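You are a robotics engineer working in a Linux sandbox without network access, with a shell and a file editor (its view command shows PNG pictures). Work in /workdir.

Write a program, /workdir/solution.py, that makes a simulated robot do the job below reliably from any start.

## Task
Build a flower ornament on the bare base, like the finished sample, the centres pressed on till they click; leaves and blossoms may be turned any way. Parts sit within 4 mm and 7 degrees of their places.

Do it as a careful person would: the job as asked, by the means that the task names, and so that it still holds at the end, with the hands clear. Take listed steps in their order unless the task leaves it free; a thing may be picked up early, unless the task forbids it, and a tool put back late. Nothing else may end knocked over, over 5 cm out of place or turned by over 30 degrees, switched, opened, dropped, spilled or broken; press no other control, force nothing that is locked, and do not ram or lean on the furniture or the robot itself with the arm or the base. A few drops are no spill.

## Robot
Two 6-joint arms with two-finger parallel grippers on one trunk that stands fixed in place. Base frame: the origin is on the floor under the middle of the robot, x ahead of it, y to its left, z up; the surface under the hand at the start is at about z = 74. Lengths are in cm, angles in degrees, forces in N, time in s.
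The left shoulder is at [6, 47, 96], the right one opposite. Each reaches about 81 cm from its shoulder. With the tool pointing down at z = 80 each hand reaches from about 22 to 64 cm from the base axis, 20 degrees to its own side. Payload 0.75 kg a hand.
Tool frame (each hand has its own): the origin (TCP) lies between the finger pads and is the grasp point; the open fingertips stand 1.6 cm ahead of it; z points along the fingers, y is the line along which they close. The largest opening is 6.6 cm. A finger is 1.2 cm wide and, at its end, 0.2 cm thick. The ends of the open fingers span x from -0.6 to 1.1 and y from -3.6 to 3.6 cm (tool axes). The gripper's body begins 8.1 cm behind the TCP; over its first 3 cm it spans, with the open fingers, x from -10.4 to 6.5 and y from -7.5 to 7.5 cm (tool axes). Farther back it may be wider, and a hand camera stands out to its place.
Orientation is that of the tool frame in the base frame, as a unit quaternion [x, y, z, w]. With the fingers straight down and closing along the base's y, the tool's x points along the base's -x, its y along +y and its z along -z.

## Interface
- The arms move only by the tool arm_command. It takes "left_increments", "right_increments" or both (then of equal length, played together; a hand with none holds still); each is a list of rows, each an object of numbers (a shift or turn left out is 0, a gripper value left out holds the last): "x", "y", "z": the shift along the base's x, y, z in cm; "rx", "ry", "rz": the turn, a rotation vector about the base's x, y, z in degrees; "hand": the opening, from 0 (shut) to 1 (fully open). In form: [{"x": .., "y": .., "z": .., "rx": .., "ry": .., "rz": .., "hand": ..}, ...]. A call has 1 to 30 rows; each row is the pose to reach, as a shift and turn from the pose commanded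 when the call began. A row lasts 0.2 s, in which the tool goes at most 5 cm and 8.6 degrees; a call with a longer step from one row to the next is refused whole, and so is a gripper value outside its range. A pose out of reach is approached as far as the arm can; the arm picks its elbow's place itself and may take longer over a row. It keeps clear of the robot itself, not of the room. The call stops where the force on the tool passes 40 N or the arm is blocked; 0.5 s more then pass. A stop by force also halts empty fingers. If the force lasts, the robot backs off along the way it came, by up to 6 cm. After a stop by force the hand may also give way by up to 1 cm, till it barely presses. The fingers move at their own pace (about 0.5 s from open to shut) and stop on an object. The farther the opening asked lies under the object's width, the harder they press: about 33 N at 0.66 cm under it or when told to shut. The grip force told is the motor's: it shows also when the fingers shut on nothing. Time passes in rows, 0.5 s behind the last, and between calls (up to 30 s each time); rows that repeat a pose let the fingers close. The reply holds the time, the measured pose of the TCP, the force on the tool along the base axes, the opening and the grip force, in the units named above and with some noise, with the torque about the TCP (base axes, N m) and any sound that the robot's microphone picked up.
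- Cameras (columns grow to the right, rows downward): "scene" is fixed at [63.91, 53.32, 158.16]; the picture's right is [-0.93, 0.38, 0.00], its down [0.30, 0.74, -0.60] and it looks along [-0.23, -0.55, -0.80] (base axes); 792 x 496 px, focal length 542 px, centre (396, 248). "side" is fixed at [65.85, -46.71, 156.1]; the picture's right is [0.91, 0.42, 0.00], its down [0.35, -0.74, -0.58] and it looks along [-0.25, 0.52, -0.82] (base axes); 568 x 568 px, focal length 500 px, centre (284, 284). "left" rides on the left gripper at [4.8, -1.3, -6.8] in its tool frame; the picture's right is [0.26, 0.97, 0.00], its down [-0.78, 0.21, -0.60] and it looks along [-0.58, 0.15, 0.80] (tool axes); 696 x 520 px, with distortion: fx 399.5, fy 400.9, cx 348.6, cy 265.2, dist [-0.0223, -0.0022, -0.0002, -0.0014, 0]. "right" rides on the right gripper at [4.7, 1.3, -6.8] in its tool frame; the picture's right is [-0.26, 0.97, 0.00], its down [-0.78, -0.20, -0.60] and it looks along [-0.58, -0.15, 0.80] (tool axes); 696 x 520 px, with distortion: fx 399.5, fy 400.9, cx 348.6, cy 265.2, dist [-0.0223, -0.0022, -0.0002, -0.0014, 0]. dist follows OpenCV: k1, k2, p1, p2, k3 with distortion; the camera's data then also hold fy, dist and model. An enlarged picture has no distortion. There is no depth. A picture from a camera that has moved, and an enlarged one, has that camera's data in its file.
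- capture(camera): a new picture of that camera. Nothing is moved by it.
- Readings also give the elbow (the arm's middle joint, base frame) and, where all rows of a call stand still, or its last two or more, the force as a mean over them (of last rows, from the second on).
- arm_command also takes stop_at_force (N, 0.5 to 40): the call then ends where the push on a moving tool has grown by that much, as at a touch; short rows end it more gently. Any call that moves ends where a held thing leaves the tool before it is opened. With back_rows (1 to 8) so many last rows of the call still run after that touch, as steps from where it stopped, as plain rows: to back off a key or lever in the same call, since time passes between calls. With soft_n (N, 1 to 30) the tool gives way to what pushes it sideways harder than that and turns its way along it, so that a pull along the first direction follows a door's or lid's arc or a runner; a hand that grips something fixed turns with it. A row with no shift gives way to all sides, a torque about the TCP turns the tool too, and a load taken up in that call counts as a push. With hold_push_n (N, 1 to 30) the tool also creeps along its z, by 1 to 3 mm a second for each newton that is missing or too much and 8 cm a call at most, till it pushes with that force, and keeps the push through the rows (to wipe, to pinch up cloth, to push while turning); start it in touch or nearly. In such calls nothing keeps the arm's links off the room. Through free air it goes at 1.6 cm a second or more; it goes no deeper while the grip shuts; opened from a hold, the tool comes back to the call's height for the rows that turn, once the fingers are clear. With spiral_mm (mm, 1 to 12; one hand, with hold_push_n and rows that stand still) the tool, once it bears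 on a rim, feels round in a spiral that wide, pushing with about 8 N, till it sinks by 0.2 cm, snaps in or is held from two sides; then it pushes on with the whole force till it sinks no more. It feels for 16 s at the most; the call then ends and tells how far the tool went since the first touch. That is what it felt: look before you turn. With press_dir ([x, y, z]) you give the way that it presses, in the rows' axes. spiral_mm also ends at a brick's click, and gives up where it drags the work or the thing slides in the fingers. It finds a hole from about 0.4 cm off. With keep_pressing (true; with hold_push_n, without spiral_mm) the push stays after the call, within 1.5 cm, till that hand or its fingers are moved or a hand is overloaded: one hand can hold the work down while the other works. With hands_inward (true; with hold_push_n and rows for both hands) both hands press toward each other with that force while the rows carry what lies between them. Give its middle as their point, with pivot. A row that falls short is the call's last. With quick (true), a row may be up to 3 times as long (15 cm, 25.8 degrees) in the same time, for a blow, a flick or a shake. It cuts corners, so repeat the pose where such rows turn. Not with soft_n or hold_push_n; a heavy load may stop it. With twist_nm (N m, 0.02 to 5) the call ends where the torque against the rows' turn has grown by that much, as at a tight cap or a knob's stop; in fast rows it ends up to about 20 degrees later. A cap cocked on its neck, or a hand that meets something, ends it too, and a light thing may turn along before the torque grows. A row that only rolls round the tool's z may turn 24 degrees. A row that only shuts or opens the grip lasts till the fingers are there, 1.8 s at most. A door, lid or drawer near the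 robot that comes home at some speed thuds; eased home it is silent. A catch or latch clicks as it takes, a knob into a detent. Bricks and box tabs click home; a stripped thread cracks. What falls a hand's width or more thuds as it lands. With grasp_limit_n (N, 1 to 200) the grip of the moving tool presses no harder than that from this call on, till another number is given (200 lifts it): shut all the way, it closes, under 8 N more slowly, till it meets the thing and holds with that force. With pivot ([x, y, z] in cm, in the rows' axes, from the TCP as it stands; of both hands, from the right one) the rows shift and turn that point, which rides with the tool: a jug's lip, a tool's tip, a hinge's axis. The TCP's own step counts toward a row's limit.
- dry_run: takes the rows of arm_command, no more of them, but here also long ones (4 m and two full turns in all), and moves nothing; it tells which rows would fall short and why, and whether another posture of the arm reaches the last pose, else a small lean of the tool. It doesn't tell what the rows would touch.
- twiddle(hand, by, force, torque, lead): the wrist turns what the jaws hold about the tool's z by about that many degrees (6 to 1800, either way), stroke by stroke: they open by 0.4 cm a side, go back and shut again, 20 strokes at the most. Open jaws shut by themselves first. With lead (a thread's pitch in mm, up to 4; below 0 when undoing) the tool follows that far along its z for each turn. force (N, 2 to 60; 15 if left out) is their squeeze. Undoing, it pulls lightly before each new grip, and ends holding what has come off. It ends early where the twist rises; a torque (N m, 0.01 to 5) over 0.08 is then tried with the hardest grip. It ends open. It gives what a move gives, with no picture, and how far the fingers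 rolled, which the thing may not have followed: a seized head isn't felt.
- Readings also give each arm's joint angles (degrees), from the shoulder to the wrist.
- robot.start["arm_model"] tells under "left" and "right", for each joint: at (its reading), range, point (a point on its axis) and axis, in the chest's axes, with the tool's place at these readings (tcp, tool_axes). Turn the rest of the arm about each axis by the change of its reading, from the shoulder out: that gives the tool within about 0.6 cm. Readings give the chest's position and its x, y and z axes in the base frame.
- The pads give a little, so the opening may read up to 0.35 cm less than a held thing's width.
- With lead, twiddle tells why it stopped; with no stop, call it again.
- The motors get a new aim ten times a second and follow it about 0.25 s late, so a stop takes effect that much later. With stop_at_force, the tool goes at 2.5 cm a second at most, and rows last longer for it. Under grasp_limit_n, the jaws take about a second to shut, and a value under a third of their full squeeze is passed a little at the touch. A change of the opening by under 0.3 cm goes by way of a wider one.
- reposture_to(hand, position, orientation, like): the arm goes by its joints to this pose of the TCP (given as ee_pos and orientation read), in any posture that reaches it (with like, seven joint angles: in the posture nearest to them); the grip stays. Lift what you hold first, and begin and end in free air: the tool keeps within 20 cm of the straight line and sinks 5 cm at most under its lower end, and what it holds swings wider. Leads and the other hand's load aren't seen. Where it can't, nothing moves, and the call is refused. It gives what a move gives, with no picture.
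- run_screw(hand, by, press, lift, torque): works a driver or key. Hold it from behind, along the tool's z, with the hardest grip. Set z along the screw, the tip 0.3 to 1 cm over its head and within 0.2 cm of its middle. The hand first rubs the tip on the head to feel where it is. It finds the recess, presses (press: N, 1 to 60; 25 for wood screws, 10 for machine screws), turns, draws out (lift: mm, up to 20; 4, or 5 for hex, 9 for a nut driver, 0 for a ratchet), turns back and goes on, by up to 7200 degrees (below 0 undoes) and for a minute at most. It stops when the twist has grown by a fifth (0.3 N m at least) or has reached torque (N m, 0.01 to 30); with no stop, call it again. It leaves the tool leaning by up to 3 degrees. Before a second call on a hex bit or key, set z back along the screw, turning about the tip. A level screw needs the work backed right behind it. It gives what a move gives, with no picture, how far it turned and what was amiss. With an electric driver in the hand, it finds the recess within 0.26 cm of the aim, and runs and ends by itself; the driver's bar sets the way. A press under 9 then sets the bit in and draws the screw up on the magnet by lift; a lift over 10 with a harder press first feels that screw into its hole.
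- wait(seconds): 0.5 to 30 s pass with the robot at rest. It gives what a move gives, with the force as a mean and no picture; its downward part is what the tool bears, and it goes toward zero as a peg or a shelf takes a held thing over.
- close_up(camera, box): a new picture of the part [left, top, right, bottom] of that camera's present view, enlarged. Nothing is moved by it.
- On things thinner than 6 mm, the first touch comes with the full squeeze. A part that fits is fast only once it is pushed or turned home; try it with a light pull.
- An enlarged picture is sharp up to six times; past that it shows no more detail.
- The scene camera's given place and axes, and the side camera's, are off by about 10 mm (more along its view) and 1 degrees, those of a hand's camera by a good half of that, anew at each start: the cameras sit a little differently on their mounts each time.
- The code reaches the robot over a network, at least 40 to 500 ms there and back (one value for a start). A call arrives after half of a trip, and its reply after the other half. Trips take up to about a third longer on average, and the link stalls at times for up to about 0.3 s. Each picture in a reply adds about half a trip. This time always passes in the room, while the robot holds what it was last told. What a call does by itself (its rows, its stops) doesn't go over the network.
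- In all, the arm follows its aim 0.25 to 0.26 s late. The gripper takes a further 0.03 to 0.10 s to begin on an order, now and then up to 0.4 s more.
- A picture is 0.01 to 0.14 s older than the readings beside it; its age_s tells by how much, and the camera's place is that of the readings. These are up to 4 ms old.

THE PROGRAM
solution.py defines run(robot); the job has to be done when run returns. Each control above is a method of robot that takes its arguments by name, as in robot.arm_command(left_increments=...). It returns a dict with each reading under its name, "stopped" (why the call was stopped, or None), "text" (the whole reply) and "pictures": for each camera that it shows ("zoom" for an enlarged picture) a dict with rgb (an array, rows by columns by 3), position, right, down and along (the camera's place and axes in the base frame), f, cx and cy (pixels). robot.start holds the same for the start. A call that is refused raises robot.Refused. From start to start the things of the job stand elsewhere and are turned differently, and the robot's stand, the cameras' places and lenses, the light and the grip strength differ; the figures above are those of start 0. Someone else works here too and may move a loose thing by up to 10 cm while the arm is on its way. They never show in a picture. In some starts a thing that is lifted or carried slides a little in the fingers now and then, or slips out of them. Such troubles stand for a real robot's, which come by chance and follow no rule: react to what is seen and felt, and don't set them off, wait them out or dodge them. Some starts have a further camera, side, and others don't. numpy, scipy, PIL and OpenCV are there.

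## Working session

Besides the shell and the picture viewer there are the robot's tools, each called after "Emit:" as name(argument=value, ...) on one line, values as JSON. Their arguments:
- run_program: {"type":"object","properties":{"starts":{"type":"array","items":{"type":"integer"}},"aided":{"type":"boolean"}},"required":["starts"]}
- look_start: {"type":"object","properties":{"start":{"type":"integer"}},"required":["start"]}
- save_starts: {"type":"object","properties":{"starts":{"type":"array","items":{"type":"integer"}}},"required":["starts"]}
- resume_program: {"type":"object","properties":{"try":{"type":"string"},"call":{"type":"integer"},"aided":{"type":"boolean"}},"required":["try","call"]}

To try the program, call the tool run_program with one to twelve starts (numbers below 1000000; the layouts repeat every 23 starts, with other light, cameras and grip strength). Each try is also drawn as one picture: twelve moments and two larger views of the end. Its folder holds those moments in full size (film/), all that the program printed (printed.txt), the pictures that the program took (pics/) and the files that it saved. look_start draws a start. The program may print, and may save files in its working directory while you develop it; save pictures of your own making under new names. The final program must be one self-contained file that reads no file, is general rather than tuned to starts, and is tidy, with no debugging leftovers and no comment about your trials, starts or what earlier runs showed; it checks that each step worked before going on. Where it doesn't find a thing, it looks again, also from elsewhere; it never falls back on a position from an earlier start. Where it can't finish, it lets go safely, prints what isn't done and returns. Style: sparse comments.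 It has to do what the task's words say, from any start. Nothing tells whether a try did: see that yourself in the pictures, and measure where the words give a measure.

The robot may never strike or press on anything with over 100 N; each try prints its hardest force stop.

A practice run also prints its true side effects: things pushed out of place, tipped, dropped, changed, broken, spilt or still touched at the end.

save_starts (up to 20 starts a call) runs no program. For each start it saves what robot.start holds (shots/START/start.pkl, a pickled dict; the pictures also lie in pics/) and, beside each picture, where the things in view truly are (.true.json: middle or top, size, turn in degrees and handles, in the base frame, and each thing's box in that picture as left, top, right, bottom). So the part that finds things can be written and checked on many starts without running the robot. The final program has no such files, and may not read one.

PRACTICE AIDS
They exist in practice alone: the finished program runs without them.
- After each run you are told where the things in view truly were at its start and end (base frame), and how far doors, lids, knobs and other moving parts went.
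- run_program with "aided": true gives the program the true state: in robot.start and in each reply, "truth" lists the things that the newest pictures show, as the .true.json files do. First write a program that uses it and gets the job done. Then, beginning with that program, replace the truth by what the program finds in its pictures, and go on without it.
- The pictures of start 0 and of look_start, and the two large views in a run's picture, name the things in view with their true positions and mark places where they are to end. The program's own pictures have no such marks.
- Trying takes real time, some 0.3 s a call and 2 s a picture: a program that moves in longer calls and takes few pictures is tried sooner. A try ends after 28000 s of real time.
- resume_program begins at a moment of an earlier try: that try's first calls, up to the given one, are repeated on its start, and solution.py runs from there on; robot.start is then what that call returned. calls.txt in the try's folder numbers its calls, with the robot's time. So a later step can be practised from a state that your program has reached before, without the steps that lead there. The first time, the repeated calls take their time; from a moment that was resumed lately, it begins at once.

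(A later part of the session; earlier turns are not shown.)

Emit:
run_program(starts=[7,11,12,13,14,15,16,17,18,20,21,22], aided=true)

```text
start 7: the program ran to its end; ended at 1360 s after 705 calls; force stops 0; side effects: none; picture: runs/022_start7/film.png
truly, at the start (base frame, cm): bare clay base middle [52.6, -12.4, 76.2], turned -89.0 degrees; short stem middle [34.9, 10.2, 80.7], turned -93.0 degrees; clay leaf pair middle [63.0, -6.0, 74.5], turned 114.0 degrees; pink clay blossom middle [41.3, -0.1, 74.5], turned -30.0 degrees; tallest stem middle [45.7, 9.7, 82.7], turned -93.0 degrees; clay leaf pair middle [32.0, -6.5, 74.5], turned -140.0 degrees; blue clay blossom middle [31.0, -28.1, 74.5], turned -83.0 degrees; shortest stem middle [40.3, 10.0, 79.7], turned -93.0 degrees; clay leaf pair middle [45.6, 17.2, 74.5], turned 71.0 degrees; white clay blossom middle [67.9, -20.5, 74.5], turned 136.0 degrees; tall stem middle [51.1, 9.4, 81.7], turned -93.0 degrees; clay leaf pair middle [40.6, -12.2, 74.5], turned 108.0 degrees; purple clay blossom middle [41.6, -24.3, 74.5], turned 170.0 degrees; red heart bead middle [45.1, -37.2, 74.6], turned 60.0 degrees; orange heart bead middle [32.9, -18.5, 74.6], turned -73.0 degrees; flower centre middle [63.7, 11.1, 74.7], turned 10.0 degrees
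truly, at the end (base frame, cm): bare clay base middle [52.6, -12.4, 76.2], turned -89.0 degrees; short stem middle [54.7, -1.8, 80.8], turned -114.0 degrees; clay leaf pair middle [55.1, -15.8, 80.2], turned -5.0 degrees; pink clay blossom middle [54.8, -2.0, 85.2], turned -65.0 degrees; tallest stem middle [55.3, -8.8, 82.8], turned -115.0 degrees; clay leaf pair middle [55.6, -22.8, 84.2], turned 146.0 degrees; blue clay blossom middle [55.3, -8.7, 89.2], turned 39.0 degrees; shortest stem middle [55.0, -15.8, 79.8], turned -79.0 degrees; clay leaf pair middle [55.2, -8.8, 86.2], turned 36.0 degrees; white clay blossom middle [55.1, -15.6, 83.2], turned 69.0 degrees; tall stem middle [55.6, -22.8, 81.8], turned -67.0 degrees; clay leaf pair middle [54.6, -1.8, 82.2], turned -137.0 degrees; purple clay blossom middle [55.7, -22.8, 87.2], turned -8.0 degrees; red heart bead middle [50.0, -5.5, 77.8], turned -88.0 degrees; orange heart bead middle [50.4, -19.4, 77.8], turned -88.0 degrees; flower centre middle [54.7, -1.8, 86.5], turned 10.0 degrees
The ornament is finished.

start 11: the program ran to its end; ended at 1910 s after 1020 calls; force stops 0; side effects: none; picture: runs/022_start11/film.png
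truly, at the start (base frame, cm): bare clay base middle [56.7, -6.4, 76.2], turned -87.0 degrees; short stem middle [37.1, 16.5, 80.7], turned -96.0 degrees; clay leaf pair middle [68.7, 12.5, 74.5], turned -104.0 degrees; pink clay blossom middle [36.7, 3.4, 74.5], turned -85.0 degrees; tallest stem middle [47.9, 15.5, 82.7], turned -96.0 degrees; clay leaf pair middle [45.8, 0.7, 74.5], turned 8.0 degrees; blue clay blossom middle [33.5, -5.1, 74.5], turned -57.0 degrees; shortest stem middle [42.5, 16.0, 79.7], turned -96.0 degrees; clay leaf pair middle [42.4, -4.9, 74.5], turned -2.0 degrees; white clay blossom middle [44.8, -11.7, 74.5], turned 137.0 degrees; tall stem middle [53.3, 14.9, 81.7], turned -96.0 degrees; clay leaf pair middle [35.1, -23.8, 74.5], turned 105.0 degrees; purple clay blossom middle [73.1, -26.6, 74.5], turned 12.0 degrees; red heart bead middle [56.0, -30.1, 74.6], turned 89.0 degrees; orange heart bead middle [45.9, -21.2, 74.6], turned 91.0 degrees; flower centre middle [44.7, 23.7, 74.7], turned 87.0 degrees
truly, at the end (base frame, cm): bare clay base middle [56.7, -6.4, 76.2], turned -87.0 degrees; short stem middle [58.5, 4.2, 80.8], turned 143.0 degrees; clay leaf pair middle [64.8, 5.0, 74.5], turned -102.0 degrees; pink clay blossom middle [58.3, 4.1, 85.2], turned -149.0 degrees; tallest stem middle [59.2, -2.7, 82.8], turned -178.0 degrees; clay leaf pair middle [58.5, 4.2, 82.2], turned -36.0 degrees; blue clay blossom middle [59.0, -2.8, 89.2], turned -175.0 degrees; shortest stem middle [59.1, -9.7, 79.8], turned -80.0 degrees; clay leaf pair middle [59.1, -2.8, 86.2], turned 38.0 degrees; white clay blossom middle [59.0, -9.7, 83.2], turned -162.0 degrees; tall stem middle [53.1, 14.9, 81.7], turned -94.0 degrees;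 clay leaf pair middle [59.1, -9.7, 80.2], turned -147.0 degrees; purple clay blossom middle [73.1, -26.6, 74.5], turned 12.0 degrees; red heart bead middle [53.9, 0.5, 77.8], turned -87.0 degrees; orange heart bead middle [54.6, -13.5, 77.8], turned -88.0 degrees; flower centre middle [58.5, 4.2, 86.5], turned -155.0 degrees
Trying again: the green leaf is not where it was taken to be.
Trying again: the 13.6 cm stem is not where it was taken to be.
Trying again: the 13.6 cm stem is not where it was taken to be.
Trying again: the 13.6 cm stem is not where it was taken to be.
Trying again: the 13.6 cm stem is not where it was taken to be.
Trying again: the 13.6 cm stem is not where it was taken to be.
Trying again: the 13.6 cm stem is not where it was taken to be.
Trying again: the 13.6 cm stem is not where it was taken to be.
Trying again: the 13.6 cm stem is not where it was taken to be.
Trying again: the 13.6 cm stem is not where it was taken to be.
Trying again: the 13.6 cm stem is not where it was taken to be.
Trying again: the 13.6 cm stem is not where it was taken to be.
Trying again: the 13.6 cm stem is not where it was taken to be.
Trying again: the 13.6 cm stem is not where it was taken to be.
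Trying again: the 13.6 cm stem is not where it was taken to be.
Trying again: the 13.6 cm stem is not where it was taken to be.
Trying again: the 13.6 cm stem is not where it was taken to be.
Trying again: the 13.6 cm stem is not where it was taken to be.
Trying again: the 13.6 cm stem is not where it was taken to be.
Not done: the 13.6 cm stem, the leaf on the 13.6 cm stem, the blossom on the 13.6 cm stem, the centre on the 13.6 cm stem.

start 12: the program ran to its end; ended at 1771 s after 835 calls; force stops 1, the hardest at 43 N; side effects: none; picture: runs/022_start12/film.png
truly, at the start (base frame, cm): bare clay base middle [45.5, 4.2, 76.2], turned 96.0 degrees; short stem middle [31.2, 24.5, 80.7], turned -79.0 degrees; clay leaf pair middle [54.7, 23.5, 74.5], turned 4.0 degrees; pink clay blossom middle [21.7, 16.3, 74.5], turned -114.0 degrees; tallest stem middle [41.8, 26.5, 82.7], turned -79.0 degrees; clay leaf pair middle [28.4, -8.2, 74.5], turned -90.0 degrees; blue clay blossom middle [20.6, 5.6, 74.5], turned -64.0 degrees; shortest stem middle [36.5, 25.5, 79.7], turned -79.0 degrees; clay leaf pair middle [61.9, -12.6, 74.5], turned 69.0 degrees; white clay blossom middle [53.0, -16.4, 74.5], turned -35.0 degrees; tall stem middle [47.1, 27.6, 81.7], turned -79.0 degrees; clay leaf pair middle [30.4, 1.3, 74.5], turned 116.0 degrees; purple clay blossom middle [32.2, -18.3, 74.5], turned 7.0 degrees; red heart bead middle [52.9, -23.8, 74.6], turned -179.0 degrees; orange heart bead middle [43.4, -18.5, 74.6], turned -49.0 degrees; flower centre middle [53.2, 31.6, 74.7], turned -84.0 degrees
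truly, at the end (base frame, cm): bare clay base middle [45.4, 4.1, 76.2], turned 97.0 degrees; short stem middle [44.4, -6.5, 80.8], turned 105.0 degrees; clay leaf pair middle [41.5, 14.3, 84.2], turned -67.0 degrees; pink clay blossom middle [44.5, -6.6, 85.2], turned -32.0 degrees; tallest stem middle [44.3, -3.9, 78.0], turned 41.0 degrees; clay leaf pair middle [42.6, 7.4, 80.2], turned -84.0 degrees; blue clay blossom middle [20.6, 5.6, 74.5], turned -64.0 degrees; shortest stem middle [42.7, 7.4, 79.8], turned -138.0 degrees; clay leaf pair middle [61.9, -12.6, 74.5], turned 69.0 degrees; white clay blossom middle [42.7, 7.6, 83.2], turned 92.0 degrees; tall stem middle [41.5, 14.3, 81.8], turned 18.0 degrees; clay leaf pair middle [44.4, -6.6, 82.2], turned -49.0 degrees; purple clay blossom middle [41.3, 14.3, 87.2], turned 169.0 degrees; red heart bead middle [48.7, -2.5, 77.8], turned 97.0 degrees; orange heart bead middle [47.0, 11.4, 77.8], turned 96.0 degrees; flower centre middle [42.7, 7.3, 84.6], turned -7.0 degrees
Trying again: the orange heart can't be put on as it is held.
Trying again: the right arm was stopped: stopped in row 6 (right hand): the held thing left the tool; the commanded pose is now the measured one.
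Trying again: the 13.6 cm stem can't be put on as it is held.
Trying again: the left arm was stopped: stopped in row 13 (left hand): the force on the tool passed its limit at 43 N (the readings are from after the stop); the commanded pose is now the measured one.
Trying again: the 15.6 cm stem is not where it was taken to be.
Not done: the 15.6 cm stem, the leaf on the 15.6 cm stem, the blossom on the 15.6 cm stem, the centre on the 15.6 cm stem.

start 13: the program ran to its end; ended at 1359 s after 729 calls; force stops 0; side effects: none; picture: runs/022_start13/film.png
truly, at the start (base frame, cm): bare clay base middle [51.2, -11.0, 76.2], turned -89.0 degrees; short stem middle [32.7, 8.5, 80.7], turned -90.0 degrees; clay leaf pair middle [34.8, 0.2, 74.5], turned 0.0 degrees; pink clay blossom middle [30.5, -17.2, 74.5], turned -171.0 degrees; tallest stem middle [43.5, 8.6, 82.7], turned -90.0 degrees; clay leaf pair middle [62.3, 8.5, 74.5], turned 161.0 degrees; blue clay blossom middle [30.2, -7.8, 74.5], turned -64.0 degrees; shortest stem middle [38.1, 8.5, 79.7], turned -90.0 degrees; clay leaf pair middle [39.6, -12.1, 74.5], turned 3.0 degrees; white clay blossom middle [62.2, -28.4, 74.5], turned 163.0 degrees; tall stem middle [48.9, 8.6, 81.7], turned -90.0 degrees; clay leaf pair middle [35.6, -32.5, 74.5], turned 173.0 degrees; purple clay blossom middle [62.8, -16.6, 74.5], turned -152.0 degrees; red heart bead middle [43.2, -33.1, 74.6], turned -171.0 degrees; orange heart bead middle [40.9, -21.0, 74.6], turned 162.0 degrees; flower centre middle [58.9, 14.1, 74.7], turned -135.0 degrees
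truly, at the end (base frame, cm): bare clay base middle [51.2, -11.0, 76.2], turned -89.0 degrees; short stem middle [53.3, -0.4, 80.8], turned -100.0 degrees; clay leaf pair middle [53.3, -0.3, 82.2], turned 49.0 degrees; pink clay blossom middle [53.4, -0.3, 85.2], turned 21.0 degrees; tallest stem middle [53.8, -7.4, 82.8], turned -140.0 degrees; clay leaf pair middle [53.8, -7.4, 86.2], turned -139.0 degrees; blue clay blossom middle [53.7, -7.3, 89.2], turned 146.0 degrees; shortest stem middle [53.6, -14.4, 79.8], turned -121.0 degrees; clay leaf pair middle [54.2, -21.4, 84.2], turned 173.0 degrees; white clay blossom middle [53.5, -14.4, 83.2], turned 177.0 degrees; tall stem middle [54.2, -21.4, 81.8], turned -63.0 degrees; clay leaf pair middle [53.6, -14.4, 80.2], turned -2.0 degrees; purple clay blossom middle [54.1, -21.5, 87.2], turned -107.0 degrees; red heart bead middle [48.7, -4.0, 77.8], turned -89.0 degrees; orange heart bead middle [49.0, -18.0, 77.8], turned -88.0 degrees; flower centre middle [53.6, -14.4, 84.5], turned -104.0 degrees
Trying again: the red heart is not where it was taken to be.
The ornament is finished.

start 14: the program ran to its end; ended at 1392 s after 661 calls; force stops 0; side effects: none; picture: runs/022_start14/film.png
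truly, at the start (base frame, cm): bare clay base middle [44.1, 5.2, 76.2], turned -90.0 degrees; short stem middle [28.8, 24.7, 80.7], turned -88.0 degrees; clay leaf pair middle [28.1, 18.6, 74.5], turned 178.0 degrees; pink clay blossom middle [47.4, 34.9, 74.5], turned 109.0 degrees; tallest stem middle [39.6, 25.1, 82.7], turned -88.0 degrees; clay leaf pair middle [31.7, 8.6, 74.5], turned -90.0 degrees; blue clay blossom middle [24.9, 7.0, 74.5], turned -79.0 degrees; shortest stem middle [34.2, 24.9, 79.7], turned -88.0 degrees; clay leaf pair middle [58.4, 26.9, 74.5], turned -84.0 degrees; white clay blossom middle [29.2, -15.8, 74.5], turned 78.0 degrees; tall stem middle [45.0, 25.3, 81.7], turned -88.0 degrees; clay leaf pair middle [26.2, -6.5, 74.5], turned -67.0 degrees; purple clay blossom middle [58.1, -14.8, 74.5], turned 116.0 degrees; red heart bead middle [57.0, -1.4, 74.6], turned -1.0 degrees; orange heart bead middle [33.2, -1.8, 74.6], turned -7.0 degrees; flower centre middle [28.9, 33.6, 74.7], turned 1.0 degrees
truly, at the end (base frame, cm): bare clay base middle [44.1, 5.2, 76.2], turned -90.0 degrees; short stem middle [46.3, 15.7, 80.8], turned 57.0 degrees; clay leaf pair middle [46.7, 8.7, 86.2], turned 1.0 degrees; pink clay blossom middle [46.1, 15.6, 85.2], turned -174.0 degrees; tallest stem middle [46.7, 8.7, 82.8], turned 47.0 degrees; clay leaf pair middle [46.4, 1.7, 80.2], turned -49.0 degrees; blue clay blossom middle [46.9, 8.7, 89.2], turned 18.0 degrees; shortest stem middle [46.4, 1.7, 79.8], turned 151.0 degrees; clay leaf pair middle [46.3, 15.7, 82.2], turned -34.0 degrees; white clay blossom middle [46.2, 1.7, 83.2], turned -166.0 degrees; tall stem middle [46.8, -5.3, 81.8], turned 25.0 degrees; clay leaf pair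 middle [46.8, -5.2, 84.2], turned -162.0 degrees; purple clay blossom middle [46.8, -5.2, 87.2], turned 118.0 degrees; red heart bead middle [41.6, 12.2, 77.8], turned -90.0 degrees; orange heart bead middle [41.7, -1.8, 77.8], turned -89.0 degrees; flower centre middle [46.4, 1.7, 84.5], turned 74.0 degrees
Trying again: the red heart is not where it was taken to be.
The ornament is finished.

start 15: the program ran to its end; ended at 1069 s after 572 calls; force stops 0; side effects: none; picture: runs/022_start15/film.png
truly, at the start (base frame, cm): bare clay base middle [47.1, 6.2, 76.2], turned -92.0 degrees; short stem middle [31.1, 26.5, 80.7], turned -90.0 degrees; clay leaf pair middle [34.4, 18.1, 74.5], turned 47.0 degrees; pink clay blossom middle [24.4, 19.4, 74.5], turned -83.0 degrees; tallest stem middle [41.9, 26.4, 82.7], turned -90.0 degrees; clay leaf pair middle [35.6, -19.5, 74.5], turned -6.0 degrees; blue clay blossom middle [22.6, -1.3, 74.5], turned -95.0 degrees; shortest stem middle [36.5, 26.4, 79.7], turned -90.0 degrees; clay leaf pair middle [33.1, -6.6, 74.5], turned 149.0 degrees; white clay blossom middle [58.7, -6.3, 74.5], turned 8.0 degrees; tall stem middle [47.3, 26.3, 81.7], turned -90.0 degrees; clay leaf pair middle [46.1, -20.9, 74.5], turned -86.0 degrees; purple clay blossom middle [53.2, -16.9, 74.5], turned -15.0 degrees; red heart bead middle [61.2, 9.2, 74.6], turned 85.0 degrees; orange heart bead middle [19.7, -9.1, 74.6], turned -63.0 degrees; flower centre middle [58.6, 20.0, 74.7], turned 89.0 degrees
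truly, at the end (base frame, cm): bare clay base middle [47.1, 6.2, 76.2], turned -92.0 degrees; short stem middle [49.8, 16.6, 80.8], turned 53.0 degrees; clay leaf pair middle [49.8, 16.5, 82.2], turned -106.0 degrees; pink clay blossom middle [50.0, 16.4, 85.2], turned -34.0 degrees; tallest stem middle [49.9, 9.5, 82.8], turned 106.0 degrees; clay leaf pair middle [49.9, 9.6, 86.2], turned -128.0 degrees; blue clay blossom middle [50.1, 9.5, 89.2], turned -3.0 degrees; shortest stem middle [49.3, 2.6, 79.8], turned 133.0 degrees; clay leaf pair middle [49.3, 2.5, 80.2], turned 124.0 degrees; white clay blossom middle [49.4, 2.7, 83.2], turned 48.0 degrees; tall stem middle [49.4, -4.4, 81.8], turned 123.0 degrees; clay leaf pair middle [49.3, -4.4, 84.2], turned 34.0 degrees; purple clay blossom middle [49.5, -4.5, 87.2], turned -29.0 degrees; red heart bead middle [45.0, 13.2, 77.8], turned -92.0 degrees; orange heart bead middle [44.4, -0.7, 77.8], turned -92.0 degrees; flower centre middle [49.8, 16.6, 86.5], turned 118.0 degrees
Trying again: the green leaf is not where it was taken to be.
The ornament is finished.

start 16: the program ran to its end; ended at 1426 s after 721 calls; force stops 0; side effects: none; picture: runs/022_start16/film.png
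truly, at the start (base frame, cm): bare clay base middle [51.3, -0.5, 76.2], turned -90.0 degrees; short stem middle [31.3, 22.0, 80.7], turned -96.0 degrees; clay leaf pair middle [62.3, 7.3, 74.5], turned -42.0 degrees; pink clay blossom middle [31.4, 10.2, 74.5], turned -91.0 degrees; tallest stem middle [42.1, 20.8, 82.7], turned -96.0 degrees; clay leaf pair middle [55.9, 21.4, 74.5], turned -54.0 degrees; blue clay blossom middle [29.7, 2.0, 74.5], turned -72.0 degrees; shortest stem middle [36.7, 21.4, 79.7], turned -96.0 degrees; clay leaf pair middle [58.5, -19.8, 74.5], turned -54.0 degrees; white clay blossom middle [35.6, -19.2, 74.5], turned -175.0 degrees; tall stem middle [47.4, 20.2, 81.7], turned -96.0 degrees; clay leaf pair middle [39.0, -6.9, 74.5], turned 140.0 degrees; purple clay blossom middle [68.0, -16.6, 74.5], turned -66.0 degrees; red heart bead middle [61.5, -7.5, 74.6], turned -60.0 degrees; orange heart bead middle [28.9, -6.7, 74.6], turned -132.0 degrees; flower centre middle [62.2, 18.8, 74.7], turned 61.0 degrees
truly, at the end (base frame, cm): bare clay base middle [51.3, -0.5, 76.2], turned -90.0 degrees; short stem middle [53.6, 10.0, 80.8], turned 153.0 degrees; clay leaf pair middle [53.7, -4.1, 80.2], turned 70.0 degrees; pink clay blossom middle [53.6, 10.2, 85.2], turned 106.0 degrees; tallest stem middle [54.0, 3.0, 82.8], turned 1.0 degrees; clay leaf pair middle [54.0, 3.0, 86.2], turned -19.0 degrees; blue clay blossom middle [54.1, 3.1, 89.2], turned 31.0 degrees; shortest stem middle [53.6, -4.0, 79.8], turned 127.0 degrees; clay leaf pair middle [54.0, -10.9, 84.2], turned 25.0 degrees; white clay blossom middle [53.8, -3.9, 83.2], turned 35.0 degrees; tall stem middle [54.0, -11.0, 81.8], turned -9.0 degrees; clay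 leaf pair middle [53.6, 9.9, 82.2], turned 115.0 degrees; purple clay blossom middle [54.1, -11.2, 87.2], turned -82.0 degrees; red heart bead middle [48.9, 6.5, 77.8], turned -90.0 degrees; orange heart bead middle [48.9, -7.5, 77.8], turned -90.0 degrees; flower centre middle [53.6, 10.0, 86.5], turned 51.0 degrees
Trying again: the right arm was stopped: stopped in row 14 (right hand): the held thing left the tool; the commanded pose is now the measured one.
The ornament is finished.

start 17: the program ran to its end; ended at 1197 s after 605 calls; force stops 0; side effects: none; picture: runs/022_start17/film.png
truly, at the start (base frame, cm): bare clay base middle [50.6, -1.1, 76.2], turned -90.0 degrees; short stem middle [34.7, 17.7, 80.7], turned -87.0 degrees; clay leaf pair middle [32.4, -0.2, 74.5], turned -109.0 degrees; pink clay blossom middle [25.4, 11.4, 74.5], turned -110.0 degrees; tallest stem middle [45.5, 18.3, 82.7], turned -87.0 degrees; clay leaf pair middle [65.5, 20.7, 74.5], turned 54.0 degrees; blue clay blossom middle [25.5, 0.2, 74.5], turned -83.0 degrees; shortest stem middle [40.1, 18.0, 79.7], turned -87.0 degrees; clay leaf pair middle [37.8, -19.8, 74.5], turned 63.0 degrees; white clay blossom middle [63.4, -13.5, 74.5], turned -73.0 degrees; tall stem middle [50.9, 18.6, 81.7], turned -87.0 degrees; clay leaf pair middle [39.3, 3.2, 74.5], turned 127.0 degrees; purple clay blossom middle [45.1, -20.2, 74.5], turned 78.0 degrees; red heart bead middle [52.6, -28.3, 74.6], turned 95.0 degrees; orange heart bead middle [61.0, 7.0, 74.6], turned -15.0 degrees; flower centre middle [23.7, 18.5, 74.7], turned 106.0 degrees
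truly, at the end (base frame, cm): bare clay base middle [50.6, -1.1, 76.2], turned -90.0 degrees; short stem middle [52.9, 9.3, 80.8], turned 87.0 degrees; clay leaf pair middle [52.9, 9.3, 82.2], turned -38.0 degrees; pink clay blossom middle [53.1, 9.4, 85.2], turned 14.0 degrees; tallest stem middle [53.3, 2.4, 82.8], turned 138.0 degrees; clay leaf pair middle [53.3, 2.3, 86.2], turned 46.0 degrees; blue clay blossom middle [53.5, 2.4, 89.2], turned 29.0 degrees; shortest stem middle [52.9, -4.6, 79.8], turned 138.0 degrees; clay leaf pair middle [52.9, -4.6, 80.2], turned -135.0 degrees; white clay blossom middle [53.0, -4.8, 83.2], turned -66.0 degrees; tall stem middle [53.3, -11.7, 81.8], turned -15.0 degrees; clay leaf pair middle [53.3, -11.6, 84.2], turned 14.0 degrees; purple clay blossom middle [53.5, -11.7, 87.2], turned -17.0 degrees; red heart bead middle [48.2, 5.9, 77.8], turned -91.0 degrees; orange heart bead middle [48.2, -8.1, 77.8], turned -88.0 degrees; flower centre middle [53.3, -11.7, 88.5], turned 87.0 degrees
Trying again: the green leaf is not where it was taken to be.
The ornament is finished.

start 18: the program ran to its end; ended at 1118 s after 606 calls; force stops 0; side effects: none; picture: runs/022_start18/film.png
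truly, at the start (base frame, cm): bare clay base middle [46.3, -5.5, 76.2], turned -90.0 degrees; short stem middle [31.5, 15.4, 80.7], turned -92.0 degrees; clay leaf pair middle [55.9, 15.5, 74.5], turned 156.0 degrees; pink clay blossom middle [29.4, 5.6, 74.5], turned -112.0 degrees; tallest stem middle [42.3, 15.0, 82.7], turned -92.0 degrees; clay leaf pair middle [56.8, 1.3, 74.5], turned -25.0 degrees; blue clay blossom middle [31.5, -4.6, 74.5], turned -57.0 degrees; shortest stem middle [36.9, 15.2, 79.7], turned -92.0 degrees; clay leaf pair middle [29.7, -29.0, 74.5], turned -102.0 degrees; white clay blossom middle [46.7, -28.2, 74.5], turned 19.0 degrees; tall stem middle [47.7, 14.8, 81.7], turned -92.0 degrees; clay leaf pair middle [22.6, -21.8, 74.5], turned -18.0 degrees; purple clay blossom middle [64.8, -15.9, 74.5], turned -148.0 degrees; red heart bead middle [60.5, -32.1, 74.6], turned -57.0 degrees; orange heart bead middle [32.6, -14.5, 74.6], turned -155.0 degrees; flower centre middle [38.1, 7.6, 74.7], turned -96.0 degrees
truly, at the end (base frame, cm): bare clay base middle [46.3, -5.5, 76.2], turned -90.0 degrees; short stem middle [48.6, 5.0, 80.8], turned -112.0 degrees; clay leaf pair middle [49.0, -2.0, 86.2], turned 118.0 degrees; pink clay blossom middle [48.7, 5.2, 85.2], turned 72.0 degrees; tallest stem middle [49.0, -2.0, 82.8], turned -7.0 degrees; clay leaf pair middle [48.7, 5.0, 82.2], turned -46.0 degrees; blue clay blossom middle [49.2, -1.9, 89.2], turned 28.0 degrees; shortest stem middle [48.6, -9.0, 79.8], turned 148.0 degrees; clay leaf pair middle [48.6, -9.0, 80.2], turned 15.0 degrees; white clay blossom middle [48.5, -8.8, 83.2], turned 114.0 degrees; tall stem middle [49.0, -16.0, 81.8], turned -8.0 degrees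; clay leaf pair middle [48.9, -16.0, 84.2], turned 145.0 degrees; purple clay blossom middle [48.8, -16.1, 87.2], turned -162.0 degrees; red heart bead middle [43.9, 1.5, 77.8], turned -90.0 degrees; orange heart bead middle [43.9, -12.5, 77.8], turned -90.0 degrees; flower centre middle [49.0, -16.0, 88.5], turned -111.0 degrees
Trying again: the pink blossom is not in the fingers.
The ornament is finished.

start 20: the program ran to its end; ended at 1178 s after 643 calls; force stops 1, the hardest at 43 N; side effects: none; picture: runs/022_start20/film.png
truly, at the start (base frame, cm): bare clay base middle [50.2, 0.7, 76.2], turned -87.0 degrees; short stem middle [37.3, 23.0, 80.7], turned -104.0 degrees; clay leaf pair middle [39.7, -7.6, 74.5], turned -114.0 degrees; pink clay blossom middle [31.1, 11.0, 74.5], turned -91.0 degrees; tallest stem middle [47.8, 20.5, 82.7], turned -104.0 degrees; clay leaf pair middle [37.5, 29.2, 74.5], turned -16.0 degrees; blue clay blossom middle [34.0, 1.1, 74.5], turned -58.0 degrees; shortest stem middle [42.6, 21.7, 79.7], turned -104.0 degrees; clay leaf pair middle [61.3, 18.2, 74.5], turned -25.0 degrees; white clay blossom middle [57.5, -21.2, 74.5], turned 12.0 degrees; tall stem middle [53.1, 19.2, 81.7], turned -104.0 degrees; clay leaf pair middle [66.5, -7.7, 74.5], turned 106.0 degrees; purple clay blossom middle [36.9, -16.0, 74.5], turned -101.0 degrees; red heart bead middle [47.4, -28.4, 74.6], turned -80.0 degrees; orange heart bead middle [25.6, -13.3, 74.6], turned -71.0 degrees; flower centre middle [26.5, 27.7, 74.7], turned -90.0 degrees
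truly, at the end (base frame, cm): bare clay base middle [50.2, 0.7, 76.2], turned -87.0 degrees; short stem middle [52.0, 11.3, 80.8], turned -158.0 degrees; clay leaf pair middle [53.3, -9.6, 84.2], turned -142.0 degrees; pink clay blossom middle [51.9, 11.3, 85.2], turned 151.0 degrees; tallest stem middle [52.7, 4.3, 82.8], turned 126.0 degrees; clay leaf pair middle [52.7, 4.3, 86.2], turned -47.0 degrees; blue clay blossom middle [52.8, 4.4, 89.2], turned 30.0 degrees; shortest stem middle [52.7, -2.7, 79.8], turned 149.0 degrees; clay leaf pair middle [52.1, 11.3, 82.2], turned 160.0 degrees; white clay blossom middle [52.8, -2.8, 83.2], turned -28.0 degrees; tall stem middle [53.4, -9.7, 81.8], turned -61.0 degrees; clay leaf pair middle [52.6, -2.8, 80.2], turned 44.0 degrees; purple clay blossom middle [53.2, -9.8, 87.2], turned -151.0 degrees; red heart bead middle [47.5, 7.6, 77.8], turned -87.0 degrees; orange heart bead middle [48.0, -6.4, 77.8], turned -87.0 degrees; flower centre middle [52.0, 11.3, 86.5], turned -5.0 degrees
Trying again: the green leaf did not come to rest between the fingers.
Trying again: the green leaf lies otherwise than planned.
Trying again: the left arm was stopped: stopped in row 4 (left hand): the force on the tool passed its limit at 43 N (the readings are from after the stop); the commanded pose is now the measured one.
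Trying again: the right arm was stopped: stopped in row 11 (right hand): the held thing left the tool; the commanded pose is now the measured one.
Not done: the centre on the 15.6 cm stem.

start 21: the program ran to its end; ended at 1439 s after 718 calls; force stops 0; side effects: none; picture: runs/022_start21/film.png
truly, at the start (base frame, cm): bare clay base middle [51.3, -0.5, 76.2], turned -90.0 degrees; short stem middle [38.1, 18.6, 80.7], turned -89.0 degrees; clay leaf pair middle [63.4, 7.9, 74.5], turned 126.0 degrees; pink clay blossom middle [31.7, 5.4, 74.5], turned 148.0 degrees; tallest stem middle [48.9, 18.7, 82.7], turned -89.0 degrees; clay leaf pair middle [37.8, -19.6, 74.5], turned -1.0 degrees; blue clay blossom middle [36.0, 26.1, 74.5], turned -18.0 degrees; shortest stem middle [43.5, 18.6, 79.7], turned -89.0 degrees; clay leaf pair middle [27.5, -6.4, 74.5], turned 158.0 degrees; white clay blossom middle [57.7, -20.6, 74.5], turned 34.0 degrees; tall stem middle [54.3, 18.8, 81.7], turned -89.0 degrees; clay leaf pair middle [65.0, -11.2, 74.5], turned -72.0 degrees; purple clay blossom middle [45.1, -26.9, 74.5], turned -157.0 degrees; red heart bead middle [63.1, -2.3, 74.6], turned 104.0 degrees; orange heart bead middle [36.8, -4.6, 74.6], turned 51.0 degrees; flower centre middle [23.3, 19.4, 74.7], turned -111.0 degrees
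truly, at the end (base frame, cm): bare clay base middle [51.3, -0.5, 76.2], turned -90.0 degrees; short stem middle [53.6, 10.0, 80.8], turned 176.0 degrees; clay leaf pair middle [53.7, 9.9, 82.2], turned 151.0 degrees; pink clay blossom middle [53.8, 10.1, 85.2], turned 43.0 degrees; tallest stem middle [54.0, 3.0, 82.8], turned 151.0 degrees; clay leaf pair middle [54.0, -10.9, 84.2], turned -171.0 degrees; blue clay blossom middle [54.0, 3.2, 89.2], turned 64.0 degrees; shortest stem middle [53.6, -4.0, 79.8], turned 136.0 degrees; clay leaf pair middle [54.0, 3.0, 86.2], turned 50.0 degrees; white clay blossom middle [53.7, -3.9, 83.2], turned 42.0 degrees; tall stem middle [54.0, -11.0, 81.8], turned 43.0 degrees; clay leaf pair middle [53.7, -4.0, 80.2], turned -159.0 degrees; purple clay blossom middle [54.2, -11.0, 87.2], turned -36.0 degrees; red heart bead middle [65.1, -1.1, 74.6], turned 29.0 degrees; orange heart bead middle [48.9, -7.5, 77.8], turned -90.0 degrees; flower centre middle [53.6, -4.0, 84.5], turned -13.0 degrees
Trying again: the red heart is not in the fingers.
Trying again: the green leaf did not come to rest between the fingers.
Trying again: the yellow centre is not in the fingers.
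Trying again: out of reach.
Trying again: out of reach.
Not done: the red heart.

start 22: the program ran to its end; ended at 1460 s after 841 calls; force stops 0; side effects: none; picture: runs/022_start22/film.png
truly, at the start (base frame, cm): bare clay base middle [51.3, -10.5, 76.2], turned -90.0 degrees; short stem middle [28.1, 9.6, 80.7], turned -84.0 degrees; clay leaf pair middle [34.2, -27.0, 74.5], turned 10.0 degrees; pink clay blossom middle [30.1, -0.2, 74.5], turned -100.0 degrees; tallest stem middle [38.9, 10.7, 82.7], turned -84.0 degrees; clay leaf pair middle [34.5, -11.4, 74.5], turned 29.0 degrees; blue clay blossom middle [30.5, -19.6, 74.5], turned -21.0 degrees; shortest stem middle [33.5, 10.2, 79.7], turned -84.0 degrees; clay leaf pair middle [64.3, -11.7, 74.5], turned -26.0 degrees; white clay blossom middle [60.8, -34.2, 74.5], turned -162.0 degrees; tall stem middle [44.3, 11.3, 81.7], turned -84.0 degrees; clay leaf pair middle [37.1, -35.3, 74.5], turned 159.0 degrees; purple clay blossom middle [49.6, -31.1, 74.5], turned 29.0 degrees; red heart bead middle [67.0, -21.6, 74.6], turned 28.0 degrees; orange heart bead middle [40.2, -20.3, 74.6], turned 15.0 degrees; flower centre middle [64.3, -4.7, 74.7], turned -38.0 degrees
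truly, at the end (base frame, cm): bare clay base middle [51.3, -10.5, 76.2], turned -90.0 degrees; short stem middle [53.6, 0.0, 80.8], turned 153.0 degrees; clay leaf pair middle [54.0, -21.0, 84.2], turned 159.0 degrees; pink clay blossom middle [53.4, -0.1, 85.2], turned -152.0 degrees; tallest stem middle [54.0, -7.0, 82.8], turned -124.0 degrees; clay leaf pair middle [54.0, -7.0, 86.2], turned -145.0 degrees; blue clay blossom middle [53.9, -6.8, 89.2], turned 112.0 degrees; shortest stem middle [53.6, -14.0, 79.8], turned -106.0 degrees; clay leaf pair middle [53.5, 0.0, 82.2], turned 43.0 degrees; white clay blossom middle [53.4, -14.1, 83.2], turned -153.0 degrees; tall stem middle [54.0, -21.0, 81.8], turned -70.0 degrees; clay leaf pair middle [53.6, -14.0, 80.2], turned -8.0 degrees; purple clay blossom middle [49.6, -31.1, 74.5], turned 29.0 degrees; red heart bead middle [48.9, -3.5, 77.8], turned -90.0 degrees; orange heart bead middle [48.8, -17.5, 77.8], turned -89.0 degrees; flower centre middle [53.6, 0.0, 86.5], turned -91.0 degrees
Trying again: the right arm was stopped: stopped in row 6 (right hand): the held thing left the tool; the commanded pose is now the measured one.
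Trying again: the yellow centre is not in the fingers.
Trying again: the purple blossom is not where it was taken to be.
Trying again: the purple blossom is not where it was taken to be.
Not done: the blossom on the 13.6 cm stem, the centre on the 13.6 cm stem.
```

```bash
cd /workdir && ls && wc -l src/*.py && ls runs | tail -20
```

```text
build.py
cal007.pkl
chk.py
chk2.py
dbg
dev.py
devtail.py
e1.py
e2.py
e3.py
e4.py
ed.py
mont.py
old
pics
pops.py
runs
shots
solution.py
src
start0
t1.py
t10.py
t11.py
t12.py
t13.py
t14.py
t15.py
t2.py
t3.py
t4.py
t5.py
t6.py
t8.py
t9.py
v
x1.py
x2.py
x3.py
x4.py
x5.py
x6.py
   103 src/00_head.py
   143 src/10_shapes.py
   361 src/20_vision.py
   246 src/30_arm.py
    80 src/40_calibration.py
   154 src/45_space.py
   151 src/50_finding.py
   429 src/55_bench.py
   222 src/60_planning.py
   408 src/70_handling.py
    99 src/80_job.py
  2396 total
020_start8
020_start9
021_start0
021_start2
021_start3
021_start5
021_start6
021_start8
022_start11
022_start12
022_start13
022_start14
022_start15
022_start16
022_start17
022_start18
022_start20
022_start21
022_start22
022_start7
```

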